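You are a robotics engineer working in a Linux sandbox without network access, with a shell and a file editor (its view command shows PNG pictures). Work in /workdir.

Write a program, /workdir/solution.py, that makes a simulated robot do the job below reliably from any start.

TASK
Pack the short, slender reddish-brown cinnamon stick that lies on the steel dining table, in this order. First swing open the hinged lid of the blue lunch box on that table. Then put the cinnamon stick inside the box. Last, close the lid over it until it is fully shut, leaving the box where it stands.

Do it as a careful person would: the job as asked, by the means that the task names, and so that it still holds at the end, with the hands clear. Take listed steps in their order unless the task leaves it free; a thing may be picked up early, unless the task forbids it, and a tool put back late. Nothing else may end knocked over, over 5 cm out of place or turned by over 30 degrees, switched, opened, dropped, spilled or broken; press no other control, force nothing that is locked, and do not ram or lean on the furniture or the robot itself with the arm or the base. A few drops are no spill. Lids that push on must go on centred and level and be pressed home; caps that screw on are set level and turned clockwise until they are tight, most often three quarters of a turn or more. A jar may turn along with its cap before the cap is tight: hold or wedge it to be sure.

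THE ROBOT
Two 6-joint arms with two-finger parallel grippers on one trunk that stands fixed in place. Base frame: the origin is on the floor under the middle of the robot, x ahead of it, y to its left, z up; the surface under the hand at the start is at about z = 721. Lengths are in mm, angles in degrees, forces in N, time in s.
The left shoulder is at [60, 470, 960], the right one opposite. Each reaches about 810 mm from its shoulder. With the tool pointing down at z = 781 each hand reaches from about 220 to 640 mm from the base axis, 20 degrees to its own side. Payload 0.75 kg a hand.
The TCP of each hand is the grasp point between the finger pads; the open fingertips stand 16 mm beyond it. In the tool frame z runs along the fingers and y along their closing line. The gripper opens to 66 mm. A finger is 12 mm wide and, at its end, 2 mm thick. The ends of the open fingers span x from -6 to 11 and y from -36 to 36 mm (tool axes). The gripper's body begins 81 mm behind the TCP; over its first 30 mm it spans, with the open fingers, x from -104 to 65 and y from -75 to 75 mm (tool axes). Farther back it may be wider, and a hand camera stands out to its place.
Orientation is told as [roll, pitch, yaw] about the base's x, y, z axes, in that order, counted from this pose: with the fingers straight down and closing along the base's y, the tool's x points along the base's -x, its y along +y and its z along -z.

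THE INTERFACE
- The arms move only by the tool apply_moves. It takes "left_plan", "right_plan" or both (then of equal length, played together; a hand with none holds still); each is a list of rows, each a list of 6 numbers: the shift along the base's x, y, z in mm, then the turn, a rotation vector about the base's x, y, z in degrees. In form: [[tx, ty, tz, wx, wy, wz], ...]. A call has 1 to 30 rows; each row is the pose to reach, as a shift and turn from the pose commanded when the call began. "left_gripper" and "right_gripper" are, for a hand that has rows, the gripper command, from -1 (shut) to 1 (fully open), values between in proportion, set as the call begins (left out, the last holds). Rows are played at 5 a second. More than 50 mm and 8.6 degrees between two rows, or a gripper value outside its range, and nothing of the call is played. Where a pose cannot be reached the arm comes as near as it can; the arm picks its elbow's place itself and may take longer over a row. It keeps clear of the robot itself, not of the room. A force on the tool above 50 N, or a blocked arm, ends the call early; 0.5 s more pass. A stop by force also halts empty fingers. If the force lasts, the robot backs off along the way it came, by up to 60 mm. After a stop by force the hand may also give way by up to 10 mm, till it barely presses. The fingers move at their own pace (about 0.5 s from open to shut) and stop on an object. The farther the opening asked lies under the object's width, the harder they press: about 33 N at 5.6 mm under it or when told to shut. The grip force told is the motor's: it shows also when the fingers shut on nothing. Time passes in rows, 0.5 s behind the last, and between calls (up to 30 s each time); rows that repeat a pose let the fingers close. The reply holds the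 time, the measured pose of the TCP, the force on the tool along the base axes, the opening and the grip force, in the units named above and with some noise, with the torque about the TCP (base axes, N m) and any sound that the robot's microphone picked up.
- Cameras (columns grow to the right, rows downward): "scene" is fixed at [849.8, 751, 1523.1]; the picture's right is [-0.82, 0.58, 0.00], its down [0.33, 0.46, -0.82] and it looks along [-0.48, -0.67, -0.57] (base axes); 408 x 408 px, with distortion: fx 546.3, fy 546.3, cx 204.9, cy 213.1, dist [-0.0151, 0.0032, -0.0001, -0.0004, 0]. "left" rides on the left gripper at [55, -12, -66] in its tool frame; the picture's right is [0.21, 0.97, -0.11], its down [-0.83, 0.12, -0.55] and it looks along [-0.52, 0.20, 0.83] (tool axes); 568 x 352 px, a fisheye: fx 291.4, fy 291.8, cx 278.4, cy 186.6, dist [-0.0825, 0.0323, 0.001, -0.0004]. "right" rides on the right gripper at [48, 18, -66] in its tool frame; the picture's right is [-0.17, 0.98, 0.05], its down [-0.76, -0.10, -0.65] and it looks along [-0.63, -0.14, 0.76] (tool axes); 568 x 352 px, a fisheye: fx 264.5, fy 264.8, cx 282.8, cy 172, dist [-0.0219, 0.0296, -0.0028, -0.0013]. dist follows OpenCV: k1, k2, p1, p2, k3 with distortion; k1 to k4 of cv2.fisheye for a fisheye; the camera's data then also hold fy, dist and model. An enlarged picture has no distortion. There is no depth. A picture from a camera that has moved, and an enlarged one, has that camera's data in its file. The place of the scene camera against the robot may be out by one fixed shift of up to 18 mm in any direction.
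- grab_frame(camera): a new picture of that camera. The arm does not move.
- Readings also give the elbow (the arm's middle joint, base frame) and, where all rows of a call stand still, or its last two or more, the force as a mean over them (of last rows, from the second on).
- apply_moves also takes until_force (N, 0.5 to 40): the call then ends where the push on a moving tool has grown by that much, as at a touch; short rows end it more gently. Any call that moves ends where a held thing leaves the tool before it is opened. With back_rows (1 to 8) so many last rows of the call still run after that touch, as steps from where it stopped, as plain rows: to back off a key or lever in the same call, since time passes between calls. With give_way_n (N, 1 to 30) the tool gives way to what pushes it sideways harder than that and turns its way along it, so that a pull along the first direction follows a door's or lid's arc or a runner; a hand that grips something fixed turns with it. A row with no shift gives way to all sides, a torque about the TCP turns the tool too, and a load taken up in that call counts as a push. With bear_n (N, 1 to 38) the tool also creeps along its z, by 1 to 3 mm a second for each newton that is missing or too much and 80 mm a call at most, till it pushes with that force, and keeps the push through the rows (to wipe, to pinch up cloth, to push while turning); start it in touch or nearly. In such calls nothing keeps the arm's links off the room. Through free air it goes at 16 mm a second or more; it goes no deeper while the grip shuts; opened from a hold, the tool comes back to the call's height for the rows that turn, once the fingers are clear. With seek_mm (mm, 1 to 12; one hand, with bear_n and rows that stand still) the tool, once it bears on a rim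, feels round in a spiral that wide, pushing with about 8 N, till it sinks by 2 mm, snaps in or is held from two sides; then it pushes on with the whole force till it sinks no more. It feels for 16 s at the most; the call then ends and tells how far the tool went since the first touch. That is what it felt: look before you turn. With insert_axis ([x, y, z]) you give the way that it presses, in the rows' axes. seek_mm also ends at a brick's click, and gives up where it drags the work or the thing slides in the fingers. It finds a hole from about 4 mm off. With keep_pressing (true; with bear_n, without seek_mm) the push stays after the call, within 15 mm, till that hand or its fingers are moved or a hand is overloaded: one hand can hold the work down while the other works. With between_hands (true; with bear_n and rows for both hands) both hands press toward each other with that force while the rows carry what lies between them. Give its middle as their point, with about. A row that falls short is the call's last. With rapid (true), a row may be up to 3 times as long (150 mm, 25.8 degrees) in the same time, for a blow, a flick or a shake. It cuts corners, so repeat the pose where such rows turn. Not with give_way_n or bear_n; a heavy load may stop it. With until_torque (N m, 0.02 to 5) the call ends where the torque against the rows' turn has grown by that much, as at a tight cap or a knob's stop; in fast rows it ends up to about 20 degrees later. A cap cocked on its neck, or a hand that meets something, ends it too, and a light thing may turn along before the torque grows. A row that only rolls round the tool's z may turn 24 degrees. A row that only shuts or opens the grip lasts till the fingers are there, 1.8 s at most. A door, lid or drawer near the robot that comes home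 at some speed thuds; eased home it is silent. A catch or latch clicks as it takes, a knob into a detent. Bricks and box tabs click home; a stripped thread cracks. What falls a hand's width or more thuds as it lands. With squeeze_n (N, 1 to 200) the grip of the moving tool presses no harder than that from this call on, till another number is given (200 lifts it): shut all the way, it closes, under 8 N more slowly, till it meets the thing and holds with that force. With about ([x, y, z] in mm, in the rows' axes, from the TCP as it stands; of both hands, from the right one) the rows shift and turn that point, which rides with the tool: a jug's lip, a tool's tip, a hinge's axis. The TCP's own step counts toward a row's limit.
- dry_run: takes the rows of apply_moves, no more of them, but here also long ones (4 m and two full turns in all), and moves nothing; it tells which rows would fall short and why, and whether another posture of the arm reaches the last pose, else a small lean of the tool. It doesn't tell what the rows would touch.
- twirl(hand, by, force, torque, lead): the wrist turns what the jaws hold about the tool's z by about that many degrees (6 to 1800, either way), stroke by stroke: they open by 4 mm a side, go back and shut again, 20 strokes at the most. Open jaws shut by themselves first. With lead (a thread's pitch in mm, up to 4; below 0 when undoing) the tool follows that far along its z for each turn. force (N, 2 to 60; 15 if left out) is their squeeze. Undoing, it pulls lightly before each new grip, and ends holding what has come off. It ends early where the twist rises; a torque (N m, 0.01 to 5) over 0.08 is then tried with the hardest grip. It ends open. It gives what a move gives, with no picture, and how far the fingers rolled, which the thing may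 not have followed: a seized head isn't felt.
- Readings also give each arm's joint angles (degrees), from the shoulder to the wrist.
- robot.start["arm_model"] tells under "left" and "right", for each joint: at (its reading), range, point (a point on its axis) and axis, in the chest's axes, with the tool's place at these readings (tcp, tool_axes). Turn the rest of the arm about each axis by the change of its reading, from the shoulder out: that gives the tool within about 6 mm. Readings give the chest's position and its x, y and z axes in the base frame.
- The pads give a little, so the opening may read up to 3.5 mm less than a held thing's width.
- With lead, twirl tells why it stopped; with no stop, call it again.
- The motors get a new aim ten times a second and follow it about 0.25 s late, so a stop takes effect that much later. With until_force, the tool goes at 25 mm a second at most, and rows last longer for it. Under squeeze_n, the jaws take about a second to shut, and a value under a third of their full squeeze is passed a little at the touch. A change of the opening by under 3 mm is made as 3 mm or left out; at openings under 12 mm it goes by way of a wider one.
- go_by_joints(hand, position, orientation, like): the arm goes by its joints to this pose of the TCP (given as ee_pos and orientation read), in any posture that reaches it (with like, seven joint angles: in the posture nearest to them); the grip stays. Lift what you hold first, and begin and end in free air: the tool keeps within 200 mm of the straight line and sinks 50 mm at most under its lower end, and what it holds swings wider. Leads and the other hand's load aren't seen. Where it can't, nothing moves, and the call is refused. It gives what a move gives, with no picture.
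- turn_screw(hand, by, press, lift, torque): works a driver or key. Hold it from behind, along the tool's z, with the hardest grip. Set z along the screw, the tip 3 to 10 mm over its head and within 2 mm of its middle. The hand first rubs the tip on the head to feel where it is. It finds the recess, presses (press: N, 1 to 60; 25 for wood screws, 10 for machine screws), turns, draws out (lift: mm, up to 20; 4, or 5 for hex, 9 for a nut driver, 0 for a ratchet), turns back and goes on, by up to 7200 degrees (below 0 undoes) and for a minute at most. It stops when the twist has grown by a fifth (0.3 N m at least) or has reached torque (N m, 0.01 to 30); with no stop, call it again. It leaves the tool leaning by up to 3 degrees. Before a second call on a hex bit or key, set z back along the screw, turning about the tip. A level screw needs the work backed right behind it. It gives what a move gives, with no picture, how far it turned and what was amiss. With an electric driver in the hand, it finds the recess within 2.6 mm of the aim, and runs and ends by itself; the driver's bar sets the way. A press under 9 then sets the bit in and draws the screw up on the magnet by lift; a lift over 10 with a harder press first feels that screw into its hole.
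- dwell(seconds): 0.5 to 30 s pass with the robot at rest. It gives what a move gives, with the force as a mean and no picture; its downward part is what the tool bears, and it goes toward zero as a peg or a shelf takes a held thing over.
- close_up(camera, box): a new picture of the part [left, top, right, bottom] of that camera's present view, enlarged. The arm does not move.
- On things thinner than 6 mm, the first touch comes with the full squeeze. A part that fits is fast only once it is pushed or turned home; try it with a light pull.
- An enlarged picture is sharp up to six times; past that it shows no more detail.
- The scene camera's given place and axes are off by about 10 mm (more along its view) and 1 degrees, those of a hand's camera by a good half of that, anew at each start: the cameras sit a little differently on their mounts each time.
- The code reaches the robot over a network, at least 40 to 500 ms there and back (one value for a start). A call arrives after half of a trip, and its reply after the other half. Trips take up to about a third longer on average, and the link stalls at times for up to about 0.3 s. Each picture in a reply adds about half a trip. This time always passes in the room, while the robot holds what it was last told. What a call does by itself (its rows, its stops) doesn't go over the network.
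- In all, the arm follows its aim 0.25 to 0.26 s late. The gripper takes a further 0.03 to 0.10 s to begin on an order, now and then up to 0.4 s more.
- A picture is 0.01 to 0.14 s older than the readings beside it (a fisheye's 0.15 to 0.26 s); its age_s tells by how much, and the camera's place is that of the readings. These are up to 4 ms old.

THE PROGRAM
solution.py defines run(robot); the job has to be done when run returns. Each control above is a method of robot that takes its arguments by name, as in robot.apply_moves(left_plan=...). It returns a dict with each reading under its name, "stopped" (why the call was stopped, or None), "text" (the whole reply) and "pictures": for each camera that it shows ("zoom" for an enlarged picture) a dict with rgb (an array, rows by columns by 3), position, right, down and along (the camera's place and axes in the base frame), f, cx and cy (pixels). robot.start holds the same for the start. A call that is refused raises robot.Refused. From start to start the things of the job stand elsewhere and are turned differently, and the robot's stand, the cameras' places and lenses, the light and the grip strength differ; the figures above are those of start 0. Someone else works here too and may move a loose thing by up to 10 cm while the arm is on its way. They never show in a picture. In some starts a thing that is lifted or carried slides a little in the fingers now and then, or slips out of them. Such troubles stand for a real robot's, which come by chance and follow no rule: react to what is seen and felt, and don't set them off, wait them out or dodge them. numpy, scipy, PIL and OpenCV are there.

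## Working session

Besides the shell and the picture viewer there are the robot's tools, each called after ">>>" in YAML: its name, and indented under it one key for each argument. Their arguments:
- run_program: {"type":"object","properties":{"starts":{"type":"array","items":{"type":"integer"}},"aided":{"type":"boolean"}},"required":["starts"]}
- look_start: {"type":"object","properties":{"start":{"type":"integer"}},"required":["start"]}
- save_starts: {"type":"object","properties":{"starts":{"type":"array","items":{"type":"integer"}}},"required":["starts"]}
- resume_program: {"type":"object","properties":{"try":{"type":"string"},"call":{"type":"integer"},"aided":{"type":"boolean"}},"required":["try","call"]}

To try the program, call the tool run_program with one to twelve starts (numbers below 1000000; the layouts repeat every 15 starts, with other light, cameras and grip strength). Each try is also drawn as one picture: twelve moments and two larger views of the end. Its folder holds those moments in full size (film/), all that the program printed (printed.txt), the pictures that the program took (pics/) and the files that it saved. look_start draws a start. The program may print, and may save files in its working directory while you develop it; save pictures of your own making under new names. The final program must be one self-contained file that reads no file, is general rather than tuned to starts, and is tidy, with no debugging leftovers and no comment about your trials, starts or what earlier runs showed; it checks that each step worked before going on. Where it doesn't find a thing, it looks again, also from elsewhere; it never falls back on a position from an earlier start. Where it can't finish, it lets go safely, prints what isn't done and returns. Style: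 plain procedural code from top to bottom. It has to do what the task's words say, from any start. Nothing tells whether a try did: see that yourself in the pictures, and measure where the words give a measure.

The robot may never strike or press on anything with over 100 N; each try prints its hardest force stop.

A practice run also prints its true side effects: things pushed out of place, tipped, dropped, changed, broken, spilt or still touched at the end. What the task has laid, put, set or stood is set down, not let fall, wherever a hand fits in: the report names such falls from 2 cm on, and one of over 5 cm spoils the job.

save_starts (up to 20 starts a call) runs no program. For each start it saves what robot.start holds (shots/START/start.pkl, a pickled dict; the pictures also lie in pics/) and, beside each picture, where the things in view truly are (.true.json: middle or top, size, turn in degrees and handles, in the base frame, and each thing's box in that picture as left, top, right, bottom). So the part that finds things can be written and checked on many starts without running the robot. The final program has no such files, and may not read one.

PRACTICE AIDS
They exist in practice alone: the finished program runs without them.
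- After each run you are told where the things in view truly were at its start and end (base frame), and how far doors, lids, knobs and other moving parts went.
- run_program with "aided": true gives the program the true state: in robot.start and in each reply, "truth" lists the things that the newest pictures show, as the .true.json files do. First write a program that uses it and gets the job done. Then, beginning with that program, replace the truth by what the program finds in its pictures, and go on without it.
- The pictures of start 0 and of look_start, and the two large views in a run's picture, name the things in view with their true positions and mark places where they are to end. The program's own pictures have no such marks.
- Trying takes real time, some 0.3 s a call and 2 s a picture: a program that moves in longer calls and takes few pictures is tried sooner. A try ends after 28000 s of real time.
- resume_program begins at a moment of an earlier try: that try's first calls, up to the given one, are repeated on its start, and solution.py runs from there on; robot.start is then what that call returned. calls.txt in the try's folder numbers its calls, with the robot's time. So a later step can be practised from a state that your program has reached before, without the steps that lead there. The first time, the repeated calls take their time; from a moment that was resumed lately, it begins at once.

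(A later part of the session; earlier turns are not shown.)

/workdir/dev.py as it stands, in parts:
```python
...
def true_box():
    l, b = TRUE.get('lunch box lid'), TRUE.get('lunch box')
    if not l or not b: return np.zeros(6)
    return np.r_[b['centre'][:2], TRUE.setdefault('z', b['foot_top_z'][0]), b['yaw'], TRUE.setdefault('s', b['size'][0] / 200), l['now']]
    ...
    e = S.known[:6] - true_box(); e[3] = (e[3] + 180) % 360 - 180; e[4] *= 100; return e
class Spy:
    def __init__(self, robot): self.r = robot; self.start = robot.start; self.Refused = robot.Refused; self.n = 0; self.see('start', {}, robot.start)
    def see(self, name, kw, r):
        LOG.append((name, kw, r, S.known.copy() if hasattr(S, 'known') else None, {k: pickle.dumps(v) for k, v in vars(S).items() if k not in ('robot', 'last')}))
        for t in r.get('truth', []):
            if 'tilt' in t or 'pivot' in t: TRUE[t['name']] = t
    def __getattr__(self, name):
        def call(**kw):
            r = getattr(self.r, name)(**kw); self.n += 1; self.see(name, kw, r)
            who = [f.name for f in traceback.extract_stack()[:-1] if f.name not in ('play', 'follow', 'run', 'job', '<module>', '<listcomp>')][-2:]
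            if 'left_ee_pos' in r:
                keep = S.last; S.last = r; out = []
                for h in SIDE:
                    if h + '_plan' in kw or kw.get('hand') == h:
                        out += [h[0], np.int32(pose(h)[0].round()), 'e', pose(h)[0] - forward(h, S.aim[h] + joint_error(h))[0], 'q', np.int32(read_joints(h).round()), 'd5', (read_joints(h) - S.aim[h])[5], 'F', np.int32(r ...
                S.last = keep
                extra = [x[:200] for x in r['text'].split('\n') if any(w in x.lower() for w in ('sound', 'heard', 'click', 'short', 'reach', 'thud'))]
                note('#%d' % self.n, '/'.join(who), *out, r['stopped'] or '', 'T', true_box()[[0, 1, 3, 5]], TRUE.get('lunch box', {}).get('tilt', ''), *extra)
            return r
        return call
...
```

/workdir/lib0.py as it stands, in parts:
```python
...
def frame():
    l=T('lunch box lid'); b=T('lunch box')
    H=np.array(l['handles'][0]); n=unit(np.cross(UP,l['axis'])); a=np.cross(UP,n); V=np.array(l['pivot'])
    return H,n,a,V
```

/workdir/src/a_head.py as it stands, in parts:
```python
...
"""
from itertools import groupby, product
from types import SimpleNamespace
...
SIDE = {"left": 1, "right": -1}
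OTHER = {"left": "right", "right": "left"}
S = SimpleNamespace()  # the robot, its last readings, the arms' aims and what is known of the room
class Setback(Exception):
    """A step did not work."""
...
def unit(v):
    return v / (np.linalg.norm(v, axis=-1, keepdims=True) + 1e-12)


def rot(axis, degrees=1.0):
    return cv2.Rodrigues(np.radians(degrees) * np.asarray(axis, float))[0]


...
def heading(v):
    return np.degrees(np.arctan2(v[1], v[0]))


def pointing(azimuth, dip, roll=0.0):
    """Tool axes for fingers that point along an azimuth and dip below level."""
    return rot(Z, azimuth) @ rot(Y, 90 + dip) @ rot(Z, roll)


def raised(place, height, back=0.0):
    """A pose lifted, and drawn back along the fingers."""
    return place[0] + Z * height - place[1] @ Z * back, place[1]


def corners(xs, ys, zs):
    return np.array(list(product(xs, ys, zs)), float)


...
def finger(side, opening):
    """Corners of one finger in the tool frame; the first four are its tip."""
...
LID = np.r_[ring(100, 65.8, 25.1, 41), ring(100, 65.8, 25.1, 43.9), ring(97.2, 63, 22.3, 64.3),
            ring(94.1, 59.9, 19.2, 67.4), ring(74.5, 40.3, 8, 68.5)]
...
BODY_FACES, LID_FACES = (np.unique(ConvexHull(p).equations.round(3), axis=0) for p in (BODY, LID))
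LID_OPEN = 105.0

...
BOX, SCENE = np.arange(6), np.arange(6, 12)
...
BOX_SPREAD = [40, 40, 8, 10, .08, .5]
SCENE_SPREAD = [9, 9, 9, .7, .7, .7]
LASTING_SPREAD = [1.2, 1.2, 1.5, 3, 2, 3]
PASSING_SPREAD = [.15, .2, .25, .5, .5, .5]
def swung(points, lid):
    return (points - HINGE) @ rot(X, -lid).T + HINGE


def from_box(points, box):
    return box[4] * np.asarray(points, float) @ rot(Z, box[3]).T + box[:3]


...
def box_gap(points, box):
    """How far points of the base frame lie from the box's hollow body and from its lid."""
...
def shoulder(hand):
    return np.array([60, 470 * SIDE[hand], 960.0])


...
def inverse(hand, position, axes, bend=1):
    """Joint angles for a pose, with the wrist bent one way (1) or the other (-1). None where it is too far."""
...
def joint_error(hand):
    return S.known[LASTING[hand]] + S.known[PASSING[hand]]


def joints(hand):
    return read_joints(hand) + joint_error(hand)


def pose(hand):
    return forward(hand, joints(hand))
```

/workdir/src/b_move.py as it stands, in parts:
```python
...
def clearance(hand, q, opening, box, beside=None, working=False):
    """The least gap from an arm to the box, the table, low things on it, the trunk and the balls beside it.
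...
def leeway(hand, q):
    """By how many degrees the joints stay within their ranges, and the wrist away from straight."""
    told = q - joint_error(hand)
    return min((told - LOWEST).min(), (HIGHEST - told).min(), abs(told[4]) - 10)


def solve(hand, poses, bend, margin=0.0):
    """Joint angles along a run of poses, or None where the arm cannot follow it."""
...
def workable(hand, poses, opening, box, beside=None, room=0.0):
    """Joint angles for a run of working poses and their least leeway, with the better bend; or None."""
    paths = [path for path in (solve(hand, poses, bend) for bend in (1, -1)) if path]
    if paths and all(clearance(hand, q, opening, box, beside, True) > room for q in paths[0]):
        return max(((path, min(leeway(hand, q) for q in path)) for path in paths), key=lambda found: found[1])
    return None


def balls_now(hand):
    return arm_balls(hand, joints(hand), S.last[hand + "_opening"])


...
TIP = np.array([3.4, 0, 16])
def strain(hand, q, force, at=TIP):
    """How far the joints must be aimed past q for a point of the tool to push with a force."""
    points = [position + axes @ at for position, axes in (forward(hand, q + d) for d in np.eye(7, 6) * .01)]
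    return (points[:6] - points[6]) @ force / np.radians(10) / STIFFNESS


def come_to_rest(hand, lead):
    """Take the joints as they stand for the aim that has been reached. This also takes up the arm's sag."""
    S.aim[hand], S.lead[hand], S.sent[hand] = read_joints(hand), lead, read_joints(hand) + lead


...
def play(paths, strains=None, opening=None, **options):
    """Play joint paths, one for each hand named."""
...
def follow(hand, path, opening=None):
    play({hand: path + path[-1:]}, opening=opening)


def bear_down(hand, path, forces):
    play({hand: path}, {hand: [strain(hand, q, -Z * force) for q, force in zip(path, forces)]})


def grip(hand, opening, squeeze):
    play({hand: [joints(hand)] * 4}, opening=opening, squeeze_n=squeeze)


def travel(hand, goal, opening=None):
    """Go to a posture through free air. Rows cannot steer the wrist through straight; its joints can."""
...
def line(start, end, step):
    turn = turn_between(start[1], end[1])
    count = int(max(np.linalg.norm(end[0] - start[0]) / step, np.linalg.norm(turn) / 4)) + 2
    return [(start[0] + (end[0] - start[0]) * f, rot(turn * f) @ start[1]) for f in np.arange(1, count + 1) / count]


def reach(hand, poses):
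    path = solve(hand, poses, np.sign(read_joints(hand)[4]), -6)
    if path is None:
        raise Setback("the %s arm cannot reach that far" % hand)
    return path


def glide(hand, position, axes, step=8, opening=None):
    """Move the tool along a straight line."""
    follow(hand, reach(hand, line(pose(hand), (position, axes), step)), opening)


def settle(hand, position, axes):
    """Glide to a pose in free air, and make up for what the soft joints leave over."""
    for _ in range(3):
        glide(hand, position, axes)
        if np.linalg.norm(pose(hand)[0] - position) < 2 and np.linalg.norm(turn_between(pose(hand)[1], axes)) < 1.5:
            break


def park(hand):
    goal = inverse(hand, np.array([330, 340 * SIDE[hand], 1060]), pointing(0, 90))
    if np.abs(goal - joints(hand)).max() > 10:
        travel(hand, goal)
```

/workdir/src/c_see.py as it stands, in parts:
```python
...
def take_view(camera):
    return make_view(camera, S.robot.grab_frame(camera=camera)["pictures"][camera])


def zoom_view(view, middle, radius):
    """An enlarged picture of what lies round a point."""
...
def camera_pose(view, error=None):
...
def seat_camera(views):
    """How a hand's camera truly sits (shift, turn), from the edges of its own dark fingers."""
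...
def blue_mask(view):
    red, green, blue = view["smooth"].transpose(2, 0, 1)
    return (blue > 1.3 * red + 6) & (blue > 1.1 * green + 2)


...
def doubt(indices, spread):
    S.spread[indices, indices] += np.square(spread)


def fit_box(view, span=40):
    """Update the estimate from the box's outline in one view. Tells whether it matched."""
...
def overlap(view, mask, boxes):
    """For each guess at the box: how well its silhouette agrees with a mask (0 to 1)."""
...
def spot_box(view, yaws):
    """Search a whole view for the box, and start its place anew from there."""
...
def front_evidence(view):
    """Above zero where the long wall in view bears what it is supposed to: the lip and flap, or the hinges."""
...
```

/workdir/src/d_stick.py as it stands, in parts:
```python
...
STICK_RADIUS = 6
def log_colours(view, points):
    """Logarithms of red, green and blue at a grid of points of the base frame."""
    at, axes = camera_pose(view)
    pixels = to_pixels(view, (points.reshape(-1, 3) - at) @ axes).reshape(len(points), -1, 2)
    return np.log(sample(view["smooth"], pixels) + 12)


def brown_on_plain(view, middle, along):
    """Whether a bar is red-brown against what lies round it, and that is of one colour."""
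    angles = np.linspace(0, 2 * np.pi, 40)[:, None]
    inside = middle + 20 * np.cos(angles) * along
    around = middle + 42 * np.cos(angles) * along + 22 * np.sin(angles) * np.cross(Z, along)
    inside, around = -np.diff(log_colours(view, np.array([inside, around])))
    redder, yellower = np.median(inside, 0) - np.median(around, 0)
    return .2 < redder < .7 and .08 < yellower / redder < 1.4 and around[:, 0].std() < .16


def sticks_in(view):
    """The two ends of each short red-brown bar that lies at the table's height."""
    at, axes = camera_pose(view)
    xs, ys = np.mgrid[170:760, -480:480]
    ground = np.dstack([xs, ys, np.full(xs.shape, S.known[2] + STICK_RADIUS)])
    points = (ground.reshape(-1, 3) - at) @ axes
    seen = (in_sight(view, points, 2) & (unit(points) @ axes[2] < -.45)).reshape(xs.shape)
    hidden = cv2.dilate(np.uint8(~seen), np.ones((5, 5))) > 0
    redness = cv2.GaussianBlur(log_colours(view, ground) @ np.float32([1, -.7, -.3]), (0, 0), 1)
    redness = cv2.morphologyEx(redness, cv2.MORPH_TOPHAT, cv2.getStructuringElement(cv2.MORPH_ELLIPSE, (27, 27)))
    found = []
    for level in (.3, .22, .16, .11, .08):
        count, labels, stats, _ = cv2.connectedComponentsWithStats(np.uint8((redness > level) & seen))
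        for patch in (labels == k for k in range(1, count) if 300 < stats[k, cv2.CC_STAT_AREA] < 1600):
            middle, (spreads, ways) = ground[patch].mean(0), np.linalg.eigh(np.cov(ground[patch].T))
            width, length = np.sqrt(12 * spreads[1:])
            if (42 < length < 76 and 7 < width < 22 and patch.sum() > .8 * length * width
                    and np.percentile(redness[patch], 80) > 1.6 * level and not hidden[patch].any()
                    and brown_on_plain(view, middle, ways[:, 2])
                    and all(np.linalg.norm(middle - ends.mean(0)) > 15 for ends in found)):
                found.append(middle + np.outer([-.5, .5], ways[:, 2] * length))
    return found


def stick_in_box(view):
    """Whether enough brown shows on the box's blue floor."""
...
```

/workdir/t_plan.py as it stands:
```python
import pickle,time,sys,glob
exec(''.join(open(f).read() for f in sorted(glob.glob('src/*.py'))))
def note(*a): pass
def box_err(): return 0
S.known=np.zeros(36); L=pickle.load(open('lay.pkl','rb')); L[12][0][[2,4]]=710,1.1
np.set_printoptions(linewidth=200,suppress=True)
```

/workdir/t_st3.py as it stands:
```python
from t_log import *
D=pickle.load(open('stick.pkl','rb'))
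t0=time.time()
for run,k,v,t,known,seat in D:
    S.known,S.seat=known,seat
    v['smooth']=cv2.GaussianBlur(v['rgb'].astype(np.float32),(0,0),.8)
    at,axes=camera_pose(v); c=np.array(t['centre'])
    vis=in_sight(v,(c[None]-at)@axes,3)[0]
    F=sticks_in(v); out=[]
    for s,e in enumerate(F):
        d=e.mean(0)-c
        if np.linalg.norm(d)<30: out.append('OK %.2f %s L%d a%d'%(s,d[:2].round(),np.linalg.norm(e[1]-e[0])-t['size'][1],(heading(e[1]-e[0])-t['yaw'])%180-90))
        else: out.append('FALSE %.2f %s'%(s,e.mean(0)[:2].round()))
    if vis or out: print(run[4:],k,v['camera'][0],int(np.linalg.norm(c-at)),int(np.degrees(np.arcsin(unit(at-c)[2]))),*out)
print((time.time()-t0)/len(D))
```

View /workdir/pics/a.png

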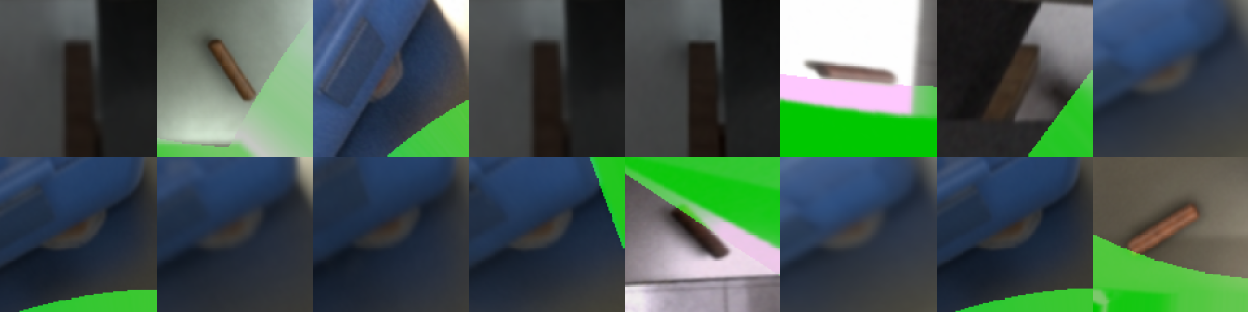

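```bash
cd /workdir && python3 - <<'EOF'
s=open('src/d_stick.py').read()
a=s.index('def brown_on_plain'); b=s.index('def sticks_in')
s=s[:a]+'''def stands_out(view, middle, along):
    """Whether a bar is red-brown, and more so than all that lies round it."""
    angles = np.linspace(0, 2 * np.pi, 40)[:, None]
    inside = middle + 20 * np.cos(angles) * along
    around = middle + 42 * np.cos(angles) * along + 22 * np.sin(angles) * np.cross(Z, along)
    inside, around = -np.diff(log_colours(view, np.array([inside, around])))
    redder, yellower = np.median(inside, 0) - np.median(around, 0)
    return (np.median(inside[:, 0]) > max(0, np.percentile(around[:, 0], 95)) + .16
            and redder < .7 and .08 * redder < yellower < 1.25 * redder)


'''+s[b:].replace('brown_on_plain','stands_out')
open('src/d_stick.py','w').write(s)
EOF
python3 t_st3.py | grep -c "OK" ; python3 t_st3.py | grep FALSE
cat > src/e_task.py <<'EOF'
# ---------------------------------------------------------------- looking round

def gaze(hand, target, azimuth, dip=50, distance=240):
    """A view of a point from a hand's camera, as nearly along the given direction as the arm allows."""
    park(OTHER[hand])
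    now, beside, choices = joints(hand), balls_now(OTHER[hand]), []
    for turn, steeper, roll, farther in product(range(-180, 180, 20), (-15, 0, 15), range(0, 360, 45), (0, 80, 200)):
        sight = pointing(azimuth + turn, dip + steeper, roll)
        axes = sight @ rot(Y, 24)
        q = inverse(hand, target - sight @ Z * (distance + farther) - axes @ [52, 0, -66], axes)
        if q is not None and leeway(hand, q) > 5:
            choices.append((abs(turn) + abs(steeper) + farther / 2 + np.abs(q - now).sum() / 20, q))
    for _, q in sorted(choices, key=lambda choice: choice[0]):
        if clearance(hand, q, 66, S.known[BOX], beside) > 35:
            travel(hand, q, 66)
            return take_view(hand)
    raise Setback("the %s hand finds no place to look from" % hand)


def from_shoulder(hand, point):
    return heading(point - shoulder(hand))


def nearer_hand(point):
    return "left" if point[1] > 0 else "right"


def survey(_):
    """Find the box and which way it faces, and learn how the cameras and arms truly stand."""
    for hand in SIDE:
        park(hand)
    scene = take_view("scene")
    if spot_box(scene, range(0, 180, 10)):
        fit_box(zoom_view(scene, from_box([0, 0, 35], S.known), 170))
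    note('scene', box_err()) #D
    middle, views = from_box([0, 0, 35], S.known), []
    for hand in SIDE:
        own = [take_view(hand)]
        across = (S.known[3] - from_shoulder(hand, middle)) % 180 - 90
        for turn, dip in ((across, 35), (across - 80 * np.sign(across), 45), (across / 2, 75)):
            own.append(gaze(hand, middle, from_shoulder(hand, middle) + turn, dip))
        S.seat[hand] = seat_camera(own)
        note('seat', hand, S.seat[hand]) #D
        views += own[1:]
    known, spread = S.known.copy(), S.spread.copy()
    votes = [front_evidence(view) for view in views if fit_box(view) or spot_box(view, S.known[3] + np.arange(-90, 90, 10))]
    note('votes', np.array(votes)) #D
    facing = unit(S.known[:2]) @ rot(Z, S.known[3])[:2, 1]
    known[BOX] = S.known[BOX]
    known[3] += 180 * (sum(votes) + 2 * facing < 0)
    S.known, S.spread = known, spread
    matched = [view["camera"] for view in views if fit_box(view)]
    note('fit', matched, box_err(), joint_error('left'), joint_error('right')) #D
    if min(map(matched.count, SIDE)) < 2:
        raise Setback("the lunch box was not seen plainly")
    S.home = S.known[BOX]
    find_stick(views)
    return True


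def find_stick(views):
    """Place the stick where two views from different sides show one; look round until they do."""
    views, sightings, S.stick = [take_view("scene")] + views, [], None
    places = [np.array([x, y * side, S.known[2]]) for x, y in ((320, 110), (400, 280), (540, 150)) for side in (1, -1)]
    for _ in range(20):
        if not views and places:
            place = places.pop(0)
            views = [gaze(nearer_hand(place), place, S.dice.uniform(-60, 60), 65, 320)]
        if not views:
            break
        view = views.pop(0)
        for ends in sticks_in(view):
            sight = unit(ends.mean(0) - camera_pose(view)[0])
            if any(np.linalg.norm((ends - other).mean(0)) < 40 and sight @ other_sight < .95
                   and abs(unit(ends[1] - ends[0]) @ unit(other[1] - other[0])) > .95 for other, other_sight in sightings):
                S.stick = ends
                note('stick', stick_err()) #D
                return
            sightings.append((ends, sight))
            places.insert(0, ends.mean(0))
    raise Setback("the cinnamon stick was not found")


def refit_box(view, shift):
    """Bring the estimate up to date from a new view; the box may have shifted by about so much."""
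    doubt([0, 1, 3], [shift, shift, shift / 2])
    seen = fit_box(view, 25) or spot_box(view, S.known[3] + np.arange(-60, 61, 10))
    note('check', view['camera'], seen, S.match, box_err(), view['camera'] in SIDE and joint_error(view['camera'])) #D
    return seen


def box_shift(first, second):
    """How far the box's ends lie apart in two of its places."""
    ends = [[-90, 0, 0], [90, 0, 0]]
    return np.linalg.norm((from_box(ends, first) - from_box(ends, second))[:, :2], axis=1).max()


def look_at_lid():
    """Look at the box from its front. Tells by how much its lid is open."""
    first = nearer_hand(from_box([0, -200, 0], S.known))
    for hand, turn, dip, distance in ((first, 0, 35, 260), (first, 35, 45, 340), (OTHER[first], -35, 45, 340)):
        view = gaze(hand, from_box([0, 0, 45 + S.known[5] / 3], S.known), S.known[3] + 90 + turn, dip, distance)
        lids = [AJAR, 15, 30, 45, 60, 80, LID_OPEN]
        scores = overlap(view, blue_mask(view), [np.r_[S.known[:5], lid] for lid in lids])
        for lid in dict.fromkeys([lids[scores.argmax()], AJAR, LID_OPEN]):
            S.known[5], S.spread[5], S.spread[:, 5] = lid, 0, 0
            doubt([5], [3 if lid in (AJAR, LID_OPEN) else 12])
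            if refit_box(view, 8):
                note('LID', S.known[5], true_box()[5]) #D
                return S.known[5]
    raise Setback("the lunch box is out of sight")


def approach(hand, start):
    """Go to the posture that a piece of work starts from, and make sure that the box is still in its place."""
    travel(hand, start, 66)
    before = S.known[BOX]
    if not refit_box(take_view(hand), 1):
        raise Setback("the %s hand does not see the box where it was" % hand)
    if box_shift(before, S.known) > 20:
        S.home += S.known[BOX] - before
        raise Setback("the box has been moved")
    return S.known[BOX]


# ---------------------------------------------------------------- pressing on the lid

def touching(box, spot, axes):
    """The pose that sets the fingertips on a spot of the box; the spot and the axes are in its frame."""
    axes = rot(Z, box[3]) @ axes
    return from_box(spot, box) - axes @ TIP, axes


def plan_touch(boxes, spot, opening):
    """The best way to keep fingertips on a spot of the lid, wherever of these places the box is."""
    plans = []
    for hand, azimuth, dip, roll in product(SIDE, range(0, 360, 20), (85, 70, 55, 40), (0, 180)):
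        axes = pointing(azimuth, dip, roll)
        poses = [touching(box, spot, axes) for box in boxes]
        way = workable(hand, [raised(poses[0], 40, 40), *poses, raised(poses[-1], 40)], opening, boxes[0], None, 10)
        if way:
            plans.append(SimpleNamespace(cost=max(0, 20 - way[1]) - dip / 2 + S.dice.uniform(0, 5),
                                         hand=hand, axes=axes, start=way[0][0]))
    return cheapest(plans, "the lid's top")


def cheapest(plans, goal):
    if not plans:
        raise Setback("no arm reaches " + goal)
    plan = min(plans, key=lambda plan: plan.cost) #D
    note('PLAN', goal, len(plans), {k: np.round(v).tolist() if isinstance(v, (np.ndarray, float)) else v for k, v in vars(plan).items() if k != 'axes'}) #D
    return min(plans, key=lambda plan: plan.cost)


def slide_box(goal):
    """Slide the shut box a little, with two fingertips resting on its lid."""
    plan = plan_touch([S.known[BOX], goal], [0, 0, 68.5], 66)
    park(OTHER[plan.hand])
    box = approach(plan.hand, plan.start)
    ends = [touching(place, [0, 0, 68.5], plan.axes) for place in (box, box + (goal - box) * [1.2, 1.2, 0, 1.2, 0, 0])]
    settle(plan.hand, *raised(ends[0], 8))
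    path = reach(plan.hand, ends[:1] * 3 + line(*ends, 4) + ends[1:] * 4)
    bear_down(plan.hand, path, [6] * (len(path) - 2) + [3, 0])
    glide(plan.hand, *raised(ends[1], 40))


def press_shut():
    """Press on the lid over its catch, harder and harder, until that clicks."""
    plan = plan_touch([S.known[BOX]], [0, -46, 68.5], 0)
    park(OTHER[plan.hand])
    place = touching(approach(plan.hand, plan.start), [0, -46, 68.5], plan.axes)
    glide(plan.hand, *raised(place, 30), opening=0)
    settle(plan.hand, *raised(place, 12))
    still, force = reach(plan.hand, [place]), 0
    while force < 36 and "click" not in S.last["text"]:
        bear_down(plan.hand, still * 2, [force + 2, force + 4])
        force += 4
    note('PRESS', force) #D
    bear_down(plan.hand, still * 5, np.linspace(force, 0, 5))
    glide(plan.hand, *raised(place, 40))


# ---------------------------------------------------------------- the catch

CLAW, CLAW_OPENING = np.array([-1.25, 0, 16]), 32


def prising(box, end, dip, twist, push):
    """The pose that sets the fingertips' upper corners either side of one end of the lip."""
    inward = rot(Z, box[3]) @ Y
    axes = rot(inward, -end * twist) @ pointing(heading(inward), dip)
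    return from_box([end * 33, -66.8, 41.5], box) + inward * push - axes @ CLAW, axes


@lru_cache(None)
def lid_contact(along, skew, dip, roll):
    """Where the tips of shut fingers are when they meet the lid from behind, and the normal there (box frame)."""
    shape = (np.r_[finger(1, 2), finger(-1, 2)] - TIP) @ pointing(skew - 90, dip, roll).T + [along, 0, 51]
    around, up = np.radians(np.mgrid[-70:71:5, 0:80:4].reshape(2, -1))
    normals = np.array([np.sin(around) * np.cos(up), np.cos(around) * np.cos(up), np.sin(up)])
    depths = ((LID @ normals).max(0) - (shape @ normals).min(0)) / normals[1]
    return [along, depths.min(), 51], normals[:, depths.argmin()]


def backing(box, along, skew, dip, roll, gap=0.0):
    spot, normal = lid_contact(along, skew, dip, roll)
    return touching(box, spot + normal * gap, pointing(skew - 90, dip, roll))


def catch_plans(box):
    """Ways for the two arms to take the box between them."""
    plans = []
    for front, end in product(SIDE, (1, -1)):
        for dip in (40, 50):
            poses = [prising(box, end, dip, *stage) for stage in ((28, -20), (28, 3), (8, 3), (-15, 3))]
            ahead = workable(front, [raised(poses[0], 25, 35), *poses], CLAW_OPENING, box, None, -4)
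            if ahead:
                break
        for behind in product((end * 33, end * 55, end * 75), range(-100, 101, 20), (28, 42), range(0, 360, 90)) if ahead else ():
            spot, normal = lid_contact(*behind)
            askew = np.degrees(np.arccos(np.array([Y, normal]) @ unit(spot - np.array([end * 33, -66, 42])))).sum()
            way = askew < ASKEW and workable(OTHER[front], [raised(backing(box, *behind, 12), 35, 25), backing(box, *behind)], 0, box, None, 8)
            if way:
                cost = askew + abs(behind[1]) / 10 + dip + max(0, 8 - ahead[1]) + max(0, 8 - way[1])
                plans.append(SimpleNamespace(cost=cost, front=front, rear=OTHER[front], end=end, dip=dip, behind=behind,
                                             front_start=ahead[0][0], rear_start=way[0][0]))
    return plans


ASKEW = 999 #D


def roomier_place(box):
    """The nearest place for the box at which both hands get at it."""
    moves = corners(range(-60, 61, 15), range(-75, 76, 15), range(-25, 26, 5))
    for x, y, turn in sorted(moves, key=lambda move: np.linalg.norm(move * [1, 1, 2])):
        move = np.array([x, y, 0, turn, 0, 0])
        farther = move * (1 + 10 / max(np.linalg.norm([x, y, 2 * turn]), 1))
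        if catch_plans(box + move) and catch_plans(box + farther):
            return box + farther
    raise Setback("the arms cannot get at both sides of the box")


def release_catch(plan, squeeze):
    front, rear, claw = plan.front, plan.rear, (plan.end, plan.dip)
    park(front)
    approach(rear, plan.rear_start)
    box = approach(front, plan.front_start)
    place = backing(box, *plan.behind)
    glide(rear, *raised(backing(box, *plan.behind, 12), 30), opening=0)
    settle(rear, *backing(box, *plan.behind, 6))
    glide(rear, *place, 3)
    glide(front, *prising(box, *claw, 28, -20), opening=CLAW_OPENING)
    settle(front, *prising(box, *claw, 28, -9))
    glide(front, *prising(box, *claw, 28, 3), 3)
    level = unit((place[0] + place[1] @ TIP - from_box([plan.end * 33, -66, 42], box)) * [1, 1, 0])
    held, = reach(rear, [place])

    def bear(twists, forces):
        path = reach(front, [prising(box, *claw, twist, 3) for twist in twists])
        play({front: path, rear: [held] * len(path)},
             {front: [strain(front, q, (level - .1 * Z) * force, CLAW) for q, force in zip(path, forces)],
              rear: [strain(rear, held, (-level - .3 * Z) * force) for force in forces]})

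    bear([28] * 4, np.linspace(2, 10, 4))
    bear(np.linspace(27, 18, 8), np.linspace(10, squeeze, 8))
    for twist in range(15, -16, -3):
        bear([twist + 1.5, twist], [squeeze] * 2)
    bear([twist] * 6, np.linspace(squeeze, 0, 6))
    glide(front, *prising(box, *claw, twist, -20))
    glide(front, *raised(pose(front), 40))
    glide(rear, *raised(backing(box, *plan.behind, 12), 35, 25))


# ---------------------------------------------------------------- swinging the lid

RIM_SPOTS = ((0, -66, 90), (-50, -66, 90), (50, -66, 90), (-92.5, -58.5, 45), (92.5, -58.5, 135),
             (-100, -25, 0), (100, -25, 180))  # x, y and the heading that points inward
RAISING = (2.6, -25), (2.6, 3), (7, 5), (15, 16), (30, 18), (55, 18), (80, 20), (101, 22)  # lid angle, depth of the fork
LOWERING = (105, -25), (105, 30), (80, 30), (55, 24), (30, 18), (14, 16), (6, 5), (4, -25)


def forking(box, fork, lid, depth):
    """The pose that has the lid's rim on the lower finger, so far from its tip, and the other finger above the lid."""
    (x, y, inward), lower, shut, wide = fork
    skew, tilt = np.add(shut, np.subtract(wide, shut) * max(lid - 5, 0) / 100)
    axes = rot(Z, box[3]) @ rot(X, -lid) @ pointing(inward + skew, tilt, -90 * lower)
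    return from_box(swung([x, y, 41], lid), box) - axes @ [3.4, lower * 32.5, 16 - depth], axes


def plan_swing(box, stages, spots, shut_tilts, wide_tilts):
    """Ways for a fork to go along with the lid. It may turn on the rim between shut and wide open."""
    plans = []
    for hand, spot, lower, bend in product(SIDE, spots, (1, -1), (1, -1)):
        def best_slants(tilts, near):
            rated = []
            for slant in product((0, -20, 20, -40, 40), tilts):
                poses = [forking(box, (spot, lower, slant, slant), *stage) for stage in stages if abs(stage[0] - near) < 8]
                path = solve(hand, poses, bend)
                if path and all(clearance(hand, q, 66, np.r_[box[:5], near], None, True) > 5 for q in path):
                    rated.append((abs(slant[0]) / 4 + abs(slant[1] - tilts[0]) / 2
                                  + max(0, 15 - min(leeway(hand, q) for q in path)), slant))
            return sorted(rated)[:4]

        for (cost, shut), (more, wide) in product(best_slants(shut_tilts, 3), best_slants(wide_tilts, LID_OPEN)):
            poses = [forking(box, (spot, lower, shut, wide), *stage) for stage in stages]
            path = solve(hand, [raised(poses[0], 10, 30), *poses, raised(poses[-1], 10, 30)], bend)
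            if path and all(clearance(hand, q, 66, np.r_[box[:5], lid], None, True) > 5
                            for q, (lid, _) in zip(path, stages[:1] + stages + stages[-1:])):
                cost += more + max(0, 15 - min(leeway(hand, q) for q in path)) + abs(shut[0] - wide[0]) / 8
                plans.append(SimpleNamespace(cost=cost + S.dice.uniform(0, 3), hand=hand, fork=(spot, lower, shut, wide), start=path[0]))
    return plans


def swing_lid(plan, stages):
    park(OTHER[plan.hand])
    box = approach(plan.hand, plan.start)
    settle(plan.hand, *forking(box, plan.fork, stages[0][0], -14))
    stages = ((stages[0][0], -14),) + stages[1:]
    for first, second in zip(stages, stages[1:]):
        steps = np.linspace(first, second, int(np.abs(np.subtract(first, second)).max() / 2.5) + 3)[1:]
        follow(plan.hand, reach(plan.hand, [forking(box, plan.fork, *step) for step in steps]))
        S.known[5] = second[0]
    glide(plan.hand, *raised(pose(plan.hand), 10, 30 + max(0, stages[-1][1])))


def open_lid(attempt):
    lid = look_at_lid()
    box = S.known[BOX]
    if lid > 90:
        return True
    if lid > AJAR:
        swing_lid(cheapest(plan_swing(box, RAISING, RIM_SPOTS[:1], (20, 30, 40, 50), (-25, -40, -55, -70)), "the lip"), RAISING)
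    elif catch_plans(box):
        release_catch(cheapest(catch_plans(box), "the catch"), min(12 + 3 * attempt, 21))
    else:
        slide_box(roomier_place(box))
    return False


def close_lid(_):
    lid = look_at_lid()
    if lid > 60:
        swing_lid(cheapest(plan_swing(S.known[BOX], LOWERING, RIM_SPOTS, (20, 30, 40), (0, 15, -15)), "the lid"), LOWERING)
    elif lid > AJAR:
        press_shut()
    return lid <= AJAR


def straighten_box(_):
    if box_shift(S.home, S.known) < 15:
        return True
    slide_box(S.home)
    look_at_lid()
    return False


# ---------------------------------------------------------------- the stick

PINCH = np.array([3.4, 0, 10])  # where the stick's axis lies between the fingers


def pinching(point, azimuth, lean, sway):
    """The pose that holds a stick lying along an azimuth. The hand leans along the stick and sways round it."""
    axes = rot(rot(Z, azimuth) @ X, sway) @ pointing(azimuth, 90 - lean)
    return point - axes @ PINCH, axes


def holding(hand):
    return 5 < S.last[hand + "_opening"] < 20


def plan_packing(box, stick):
    """The best way for one hand to take the stick up and lay it on the box's floor."""
    plans = []
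    for hand, flip, lean, sway in product(SIDE, (0, 180), (0, -15, 15, -30, 30, -45, 45), (0, -12, 12, -25, 25)):
        place = pinching(stick.mean(0), heading(stick[1] - stick[0]) + flip, lean, sway)
        path = solve(hand, [raised(place, 0, 90), place, raised(place, 70)], 1, 2)
        if path and all(clearance(hand, q, 44, box, None, True) > 6 for q in path):
            cost = abs(lean) / 2 + abs(sway) + max(0, 15 - min(leeway(hand, q) for q in path))
            plans.append(SimpleNamespace(cost=cost + S.dice.uniform(0, 3), hand=hand, take=(flip, lean, sway), start=path[0]))
    takes, plans = sorted(plans, key=lambda plan: plan.cost), []
    for take in [take for hand in SIDE for take in [take for take in takes if take.hand == hand][:3]]:
        for x, y, turn, tip, sway in product((0, -25, 25, -50, 50), (0, -12), range(0, 360, 30), (0, -12, 12), (0, -12, 12, -25, 25)):
            lay = [x, y, 4 + STICK_RADIUS], turn, take.take[1] + tip, sway
            place = laying(box, *lay)
            path = solve(take.hand, [raised(place, 65), place], 1, 2)
            cost = path and (take.cost + abs(x) / 10 + abs(y) / 6 + abs(tip) / 2 + abs(sway) / 3 + np.abs(path[0] - take.start).max() / 30
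                             + max(0, 15 - min(leeway(take.hand, q) for q in path)))
            if path and all(cost < plan.cost for plan in plans) and clearance(take.hand, path[1], 28, box, None, True) > 12:
                plans.append(SimpleNamespace(cost=cost, hand=take.hand, take=take.take, start=take.start, lay=lay))
    return cheapest(plans, "the stick and the box's floor")


def laying(box, spot, turn, lean, sway):
    return pinching(from_box(spot, box), box[3] + turn, lean, sway)


def take_stick(plan):
    hand, (flip, lean, sway) = plan.hand, plan.take
    travel(hand, plan.start, 66)
    for back in (40, 20):
        planned = S.stick
        S.stick = min(sticks_in(take_view(hand)), key=lambda ends: np.linalg.norm((ends - planned).mean(0)), default=None)
        if S.stick is None:
            raise Setback("the stick is not where it was")
        S.stick = S.stick[::1 if (S.stick[1] - S.stick[0]) @ (planned[1] - planned[0]) > 0 else -1]
        note('stick', stick_err()) #D
        if np.linalg.norm(S.stick - planned, axis=1).max() > 22:
            raise Setback("the stick lies elsewhere now")
        place = pinching(S.stick.mean(0), heading(S.stick[1] - S.stick[0]) + flip, lean, sway)
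        settle(hand, *raised(place, 0, back))
    glide(hand, *raised(place, -4), 4, 44)
    grip(hand, 0, 11)
    glide(hand, *raised(place, 12), 4)
    if not holding(hand):
        raise Setback("the fingers missed the stick")


def lay_stick(plan):
    hand, box = plan.hand, S.known[BOX]
    place = laying(box, *plan.lay)
    above = raised(place, 42.5 * box[4] + 12)
    lifted = raised(pose(hand), above[0][2] - pose(hand)[0][2])
    goal, = reach(hand, [above])
    glide(hand, *lifted)
    travel(hand, goal)
    settle(hand, *raised(place, 20))
    glide(hand, *raised(place, -3), 3)
    grip(hand, 28, 11)
    glide(hand, *raised(place, 65))
    grip(hand, 66, 200)


def pack_stick(_):
    if S.stick is None:
        middle = from_box([0, 0, 10], S.known)
        view = gaze(nearer_hand(middle), middle, S.known[3] + 90, 75)
        if refit_box(view, 3) and stick_in_box(view):
            return True
        find_stick([])
    plan = plan_packing(S.known[BOX], S.stick)
    park(OTHER[plan.hand])
    approach(plan.hand, inverse(plan.hand, *raised(laying(S.known, *plan.lay), 65, 40)))
    take_stick(plan)
    S.stick = None
    lay_stick(plan)
    return False


# ---------------------------------------------------------------- the job

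def let_go():
    """Set down what a hand holds, and draw both hands back from the work."""
    for hand in SIDE:
        with suppress(Setback, S.robot.Refused):
            if holding(hand):
                tip = pose(hand)[0] + pose(hand)[1] @ TIP
                drop = tip[2] - S.known[2]
                drops = np.arange(0, drop, 2)
                touch = box_gap(tip - np.outer(drops, Z), S.known) < 1
                glide(hand, *raised(pose(hand), -np.r_[drops[touch], drop][0]), 5)
                grip(hand, 28, 11)
                S.stick = None
        with suppress(Setback, S.robot.Refused):
            if clearance(hand, joints(hand), S.last[hand + "_opening"], S.known[BOX]) < 20:
                glide(hand, *raised(pose(hand), 0, 45), 5)
            if not holding(hand):
                grip(hand, None, 200)


def carry_out(step, attempts):
    """Repeat a step, which looks and then acts, until it sees that its work is done."""
    for attempt in range(attempts):
        try:
            if step(attempt):
                return True
        except (Setback, S.robot.Refused) as trouble:
            print("Setback:", trouble)
            note('SETBACK', step.__name__, trouble) #D
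            let_go()
    return False


def begin(robot):
    S.robot, S.last, S.stick, S.dice = robot, robot.start, None, np.random.default_rng(0)
    S.known = np.zeros(36)
    S.known[BOX] = 450, 0, 721, 0, 1.05, 0
    S.spread = np.diag(np.square(BOX_SPREAD + SCENE_SPREAD + LASTING_SPREAD * 2 + PASSING_SPREAD * 2))
    S.seat, S.aim, S.lead, S.sent = {}, {}, {}, {}
    for hand in SIDE:
        come_to_rest(hand, np.zeros(6))


def stand_clear(_):
    for hand in SIDE:
        park(hand)
    return True


def run(robot):
    begin(robot)
    steps = [("find the box and the stick", survey, 3), ("open the lid", open_lid, 14),
             ("lay the stick in the box", pack_stick, 10), ("shut the lid", close_lid, 8),
             ("leave the box in its place", straighten_box, 5)]
    while steps and carry_out(*steps[0][1:]):
        print("Done:", steps.pop(0)[0])
    for name, _, _ in steps:
        print("Not done:", name)
    carry_out(stand_clear, 3)
EOF
python3 - <<'EOF'
s=open('/workdir/src/a_head.py').read()
s=s.replace("from itertools import","from contextlib import suppress\nfrom functools import lru_cache\nfrom itertools import").replace("LID_OPEN = 105.0","AJAR, LID_OPEN = 1.3, 105.0")
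open('/workdir/src/a_head.py','w').write(s)
s=open('/workdir/dev.py').read()
s=s.replace("class Spy:",'''def stick_err():
    t = TRUE.get('cinnamon quill')
    return S.stick.mean(0) - (t['centre'] if t else 0)
class Spy:''').replace("TRUE.get('lunch box', {}).get('tilt', '')","TRUE.get('lunch box', {}).get('tilt', ''), TRUE.get('cinnamon quill', {}).get('centre', '') if 'stick' in str(traceback.extract_stack()) else ''")
open('/workdir/dev.py','w').write(s)
EOF
cat > t_all.py <<'EOF'
from t_plan import *
import t_plan
t_plan.note=lambda *a: print('   ',*a)
S.dice=np.random.default_rng(0)
for k in map(int,sys.argv[1:]) if sys.argv[1:] else range(15):
    box,stick=L[k]; box=np.r_[box[:5],0.]; S.stick=np.array(stick); print(k,box.round(2)); t=time.time()
    def T(f):
        t=time.time()
        try: return f()
        except Setback as e: print('    FAIL',e)
        finally: 
            if time.time()-t>3: print('    time',round(time.time()-t,1))
    if not catch_plans(box):
        new=T(lambda:roomier_place(box)); print('    nudge',(new-box).round()); T(lambda:plan_touch([box,new],[0,0,68.5],66)); box=new
    T(lambda:cheapest(catch_plans(box),'catch'))
    T(lambda:cheapest(plan_swing(box, RAISING, RIM_SPOTS[:1], (20, 30, 40, 50), (-25, -40, -55, -70)), "lip"))
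    T(lambda:plan_packing(np.r_[box[:5],105],S.stick)); S.stick=None
    T(lambda:cheapest(plan_swing(box, LOWERING, RIM_SPOTS, (20, 30, 40), (0, 15, -15)), "lid"))
    T(lambda:plan_touch([box],[0,-46,68.5],0))
EOF
python3 t_all.py | sed "s/\.0//g; s/'//g; s/PLAN//; s/the stick and the boxs floor/pack/"
```

```text
87
0 [460.   28.  721.   -5.9   1.    0. ]
     catch 123 {cost: 48, front: right, rear: left, end: 1, dip: 40, behind: (33, 0, 42, 90), front_start: [34, 35, 109, -57, -28, 2], rear_start: [23, 43, 82, -121, -56, -19]}
     lip 17 {cost: 36, hand: right, fork: ((0, -66, 90), 1, (0, 20), (-20, -70)), start: [28, 40, 104, -76, -52, -51]}
     pack 7 {cost: 15, hand: left, take: (180, 0, 0), start: [63, 42, 71, -0, 67, 44], lay: ([-50, -12, 10], 0, 12, 0)}
     lid 55 {cost: 20, hand: left, fork: ((-100, -25, 0), -1, (0, 40), (20, 0)), start: [76, 19, 139, 74, -63, -7]}
     the lids top 82 {cost: -33, hand: right, start: [45, 40, 66, 11, 57, -34]}
1 [ 508.    -65.    723.   -177.87    1.      0.  ]
     catch 76 {cost: 54, front: left, rear: right, end: 1, dip: 40, behind: (33, 0, 42, 90), front_start: [28, 56, 63, 62, 67, -76], rear_start: [19, 36, 94, 63, 53, -25]}
    FAIL no arm reaches lip
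     pack 7 {cost: 22, hand: right, take: (0, 0, 0), start: [68, 48, 59, -0, 73, 105], lay: ([50, -12, 10], 180, 12, 0)}
     lid 106 {cost: 14, hand: right, fork: ((100, -25, 180), 1, (0, 30), (-20, 0)), start: [68, 18, 139, 69, -61, -6]}
     the lids top 56 {cost: -27, hand: right, start: [43, 46, 53, 7, 62, -22]}
2 [541.    92.   721.   -31.83   1.1    0.  ]
     catch 77 {cost: 61, front: right, rear: left, end: -1, dip: 50, behind: (-33, 20, 42, 0), front_start: [39, 45, 79, 62, 38, -54], rear_start: [12, 51, 63, 51, 74, -109]}
     lip 24 {cost: 45, hand: left, fork: ((0, -66, 90), 1, (-40, 30), (-40, -25)), start: [64, 55, 60, 117, -70, 20]}
     pack 7 {cost: 12, hand: left, take: (180, 0, 0), start: [53, 30, 92, 0, 57, -93], lay: ([-25, 0, 10], 270, 0, 12)}
     lid 29 {cost: 8, hand: left, fork: ((-100, -25, 0), -1, (0, 30), (0, 0)), start: [16, 35, 142, -16, -87, 16]}
     the lids top 48 {cost: -32, hand: left, start: [41, 42, 61, 4, 57, -12]}
3 [577.   -80.   726.   -26.73   0.98   0.  ]
     catch 30 {cost: 54, front: right, rear: left, end: -1, dip: 40, behind: (-33, 60, 42, 90), front_start: [16, 40, 96, -103, -52, 90], rear_start: [37, 48, 70, 44, 21, -146]}
     lip 10 {cost: 42, hand: right, fork: ((0, -66, 90), -1, (0, 20), (-20, -70)), start: [17, 38, 107, 115, 47, -56]}
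     pack 3 {cost: 25, hand: right, take: (180, 0, 0), start: [35, 16, 115, -0, 48, 131], lay: ([-25, -12, 10], 330, 0, 12)}
     lid 40 {cost: 18, hand: left, fork: ((-100, -25, 0), -1, (0, 30), (20, 0)), start: [45, 30, 114, 20, -36, 3]}
     the lids top 43 {cost: -34, hand: right, start: [35, 39, 67, -1, 54, 3]}
4 [555.   -23.   717.   -92.89   16   0.  ]
    nudge [-23.   0.   0.   8.   0.   0.]
     the lids top 28 {cost: -20, hand: right, start: [41, 41, 69, 6, 35, -11]}
     catch 4 {cost: 86, front: right, rear: left, end: -1, dip: 40, behind: (-55, 100, 42, 270), front_start: [63, 39, 101, 75, -31, -14], rear_start: [26, 60, 46, 48, 49, 15]}
     lip 29 {cost: 42, hand: right, fork: ((0, -66, 90), 1, (0, 20), (40, -55)), start: [69, 45, 93, -93, 56, 43]}
     pack 1 {cost: 30, hand: left, take: (0, 0, 0), start: [50, 27, 99, 0, 54, -92], lay: ([-25, 0, 10], 270, -12, 25)}
     lid 10 {cost: 47, hand: left, fork: ((-100, -25, 0), -1, (0, 30), (20, -15)), start: [14, 51, 66, -100, -55, 83]}
     the lids top 69 {cost: -33, hand: right, start: [45, 40, 65, 4, 55, -12]}
5 [502.    87.   710.   -61.28   1.14   0.  ]
     catch 3 {cost: 63, front: right, rear: left, end: 1, dip: 40, behind: (33, 60, 42, 90), front_start: [69, 47, 85, -77, 48, 83], rear_start: [20, 60, 48, -129, -65, -2]}
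     lip 37 {cost: 15, hand: left, fork: ((0, -66, 90), -1, (-20, 20), (-20, -25)), start: [73, 48, 86, -79, 68, 41]}
     pack 7 {cost: 19, hand: left, take: (180, 0, 0), start: [64, 54, 50, 0, 76, -115], lay: ([-50, 0, 10], 240, 0, 0)}
     lid 46 {cost: 6, hand: left, fork: ((-100, -25, 0), -1, (0, 30), (0, 0)), start: [-3, 43, 112, -66, -79, 38]}
     the lids top 101 {cost: -39, hand: left, start: [45, 45, 54, 1, 76, -16]}
6 [349.   107.   723.   -874   0.98   0.  ]
    nudge [ 54.   0.   0. -12.   0.   0.]
     the lids top 105 {cost: -42, hand: left, start: [53, 31, 80, -3, 74, -33]}
     catch 17 {cost: 75, front: left, rear: right, end: 1, dip: 50, behind: (33, -80, 42, 90), front_start: [68, 19, 134, 54, -27, 10], rear_start: [40, 54, 59, 53, 46, 8]}
     lip 42 {cost: 7, hand: left, fork: ((0, -66, 90), -1, (0, 30), (0, -25)), start: [78, 24, 125, -89, 52, 52]}
     pack 1 {cost: 13, hand: left, take: (0, -15, 0), start: [63, 46, 66, 16, 65, 101], lay: ([0, 0, 10], 210, -15, 0)}
     lid 109 {cost: 8, hand: left, fork: ((-92.5, -58.5, 45), 1, (0, 30), (0, 0)), start: [11, 53, 42, 46, 96, 99]}
     the lids top 127 {cost: -42, hand: left, start: [53, 29, 83, -5, 70, -64]}
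7 [513.   224.   721.   -65.88   18   0.  ]
    time 39.3
    nudge [-34. -51.   0.  28.   0.   0.]
     the lids top 76 {cost: -42, hand: left, start: [27, 33, 74, 3, 69, -40]}
     catch 82 {cost: 62, front: right, rear: left, end: -1, dip: 50, behind: (-33, 0, 42, 90), front_start: [53, 47, 76, 58, 25, -37], rear_start: [7, 53, 60, 40, 95, 143]}
     lip 44 {cost: 13, hand: left, fork: ((0, -66, 90), -1, (-20, 30), (0, -25)), start: [67, 47, 77, -58, 79, 35]}
     pack 3 {cost: 2, hand: left, take: (0, 0, 0), start: [47, 17, 116, 0, 47, -112], lay: ([0, 0, 10], 270, 0, 0)}
     lid 62 {cost: 6, hand: left, fork: ((-50, -66, 90), -1, (0, 30), (0, 0)), start: [11, 34, 58, 13, 95, -26]}
     the lids top 104 {cost: -42, hand: left, start: [42, 32, 75, -2, 68, 25]}
8 [ 459.    -79.    723.   -126.      19    0.  ]
    nudge [ 0.  0.  0. 10.  0.  0.]
     the lids top 90 {cost: -42, hand: right, start: [47, 43, 57, -4, 78, -127]}
     catch 51 {cost: 52, front: left, rear: right, end: 1, dip: 40, behind: (33, -40, 42, 90), front_start: [68, 37, 103, 51, -21, -3], rear_start: [16, 55, 56, 48, 82, -20]}
     lip 40 {cost: 13, hand: right, fork: ((0, -66, 90), 1, (20, 20), (20, -25)), start: [78, 44, 92, -78, 70, 44]}
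     pack 1 {cost: 7, hand: right, take: (180, 0, 0), start: [65, 39, 76, -0, 65, 110], lay: ([0, 0, 10], 30, 0, 12)}
     lid 48 {cost: 6, hand: right, fork: ((100, -25, 180), 1, (0, 30), (0, 0)), start: [-1, 40, 118, -67, -81, 35]}
     the lids top 121 {cost: -42, hand: right, start: [51, 40, 62, -4, 75, 48]}
9 [ 484.   -109.    717.    167.14    1.      0.  ]
    nudge [-20.  20.   0.  13.   0.   0.]
     the lids top 81 {cost: -42, hand: right, start: [41, 42, 60, -1, 73, 14]}
     catch 82 {cost: 51, front: left, rear: right, end: 1, dip: 40, behind: (33, 0, 42, 90), front_start: [32, 53, 71, 65, 63, -80], rear_start: [18, 30, 109, 69, 49, -34]}
    FAIL no arm reaches lip
     pack 9 {cost: 16, hand: right, take: (180, 0, 0), start: [64, 52, 52, 0, 76, -97], lay: ([50, -12, 10], 330, 0, 0)}
     lid 84 {cost: 14, hand: right, fork: ((92.5, -58.5, 135), -1, (20, 30), (0, 0)), start: [59, -10, 141, 107, -32, 124]}
     the lids top 86 {cost: -35, hand: right, start: [45, 50, 45, 3, 81, 144]}
10 [ 546.   -139.    726.    -48.13    1.12    0.  ]
     catch 27 {cost: 67, front: right, rear: left, end: -1, dip: 40, behind: (-55, 80, 42, 90), front_start: [20, 25, 128, -63, -39, 64], rear_start: [40, 51, 63, 36, 24, -136]}
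     lip 11 {cost: 34, hand: right, fork: ((0, -66, 90), -1, (-20, 20), (-40, -55)), start: [42, 26, 135, 26, -49, 80]}
    FAIL no arm reaches pack
     lid 18 {cost: 21, hand: left, fork: ((-100, -25, 0), -1, (-20, 30), (0, 0)), start: [35, 43, 105, -15, -60, 23]}
     the lids top 94 {cost: -42, hand: right, start: [36, 40, 60, -5, 79, 85]}
11 [499.   -23.   719.     0.     12   0.  ]
     catch 136 {cost: 48, front: right, rear: left, end: -1, dip: 40, behind: (-33, 0, 42, 90), front_start: [19, 50, 77, 60, 72, -88], rear_start: [30, 38, 91, -114, -45, -17]}
     lip 33 {cost: 28, hand: right, fork: ((0, -66, 90), -1, (0, 20), (-40, -40)), start: [18, 46, 90, 86, 62, -41]}
    FAIL no arm reaches pack
     lid 74 {cost: 22, hand: left, fork: ((-100, -25, 0), -1, (0, 30), (20, 0)), start: [76, 27, 120, 85, -64, -19]}
     the lids top 70 {cost: -35, hand: right, start: [46, 38, 70, -11, 55, 31]}
12 [ 538.  -101.   710.   -53.     1.1    0. ]
     catch 16 {cost: 65, front: right, rear: left, end: -1, dip: 40, behind: (-55, 80, 28, 0), front_start: [31, 28, 127, -41, -35, 54], rear_start: [33, 50, 79, 105, 27, -122]}
     lip 2 {cost: 58, hand: right, fork: ((0, -66, 90), 1, (-20, 30), (0, -70)), start: [51, 27, 122, -123, 35, 58]}
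     pack 3 {cost: 13, hand: right, take: (180, 0, 0), start: [56, 34, 89, 0, 58, -43], lay: ([0, 0, 10], 180, 0, -12)}
     lid 25 {cost: 17, hand: left, fork: ((-92.5, -58.5, 45), -1, (0, 30), (0, 0)), start: [26, 35, 73, 45, 43, -46]}
     the lids top 94 {cost: -42, hand: right, start: [36, 40, 63, 3, 72, 149]}
13 [ 493.   -138.    720.    -69.21    0.97    0.  ]
     catch 8 {cost: 79, front: right, rear: left, end: -1, dip: 40, behind: (-55, 100, 42, 270), front_start: [46, 24, 138, 5, -37, 33], rear_start: [42, 53, 61, 35, 23, 46]}
     lip 16 {cost: 16, hand: right, fork: ((0, -66, 90), 1, (-20, 20), (0, -40)), start: [67, 33, 122, -102, 60, 62]}
     pack 3 {cost: 4, hand: right, take: (180, 0, 0), start: [56, 24, 104, 0, 52, -65], lay: ([0, -12, 10], 210, 0, 0)}
     lid 29 {cost: 29, hand: left, fork: ((-100, -25, 0), -1, (0, 30), (20, -15)), start: [34, 38, 93, -56, -28, 52]}
     the lids top 109 {cost: -42, hand: right, start: [41, 34, 74, -5, 72, 92]}
14 [ 347.   -172.    724.    157.1     13    0.  ]
    nudge [-23.   0.   0.   8.   0.   0.]
     the lids top 109 {cost: -42, hand: right, start: [44, 16, 103, 5, 59, -55]}
     catch 29 {cost: 52, front: left, rear: right, end: 1, dip: 40, behind: (33, 0, 42, 90), front_start: [45, 54, 67, 62, 67, -78], rear_start: [19, 3, 157, 105, 40, -64]}
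     lip 29 {cost: 23, hand: right, fork: ((0, -66, 90), -1, (20, 50), (0, -25)), start: [62, 53, 51, -21, 107, -123]}
     pack 6 {cost: 3, hand: right, take: (180, 0, 0), start: [63, 40, 73, 0, 66, -81], lay: ([0, 0, 10], 270, 0, 0)}
     lid 61 {cost: 25, hand: right, fork: ((0, -66, 90), -1, (40, 40), (0, 0)), start: [26, -21, 130, 13, 62, -144]}
     the lids top 131 {cost: -42, hand: right, start: [48, 24, 90, 5, 69, 62]}
```

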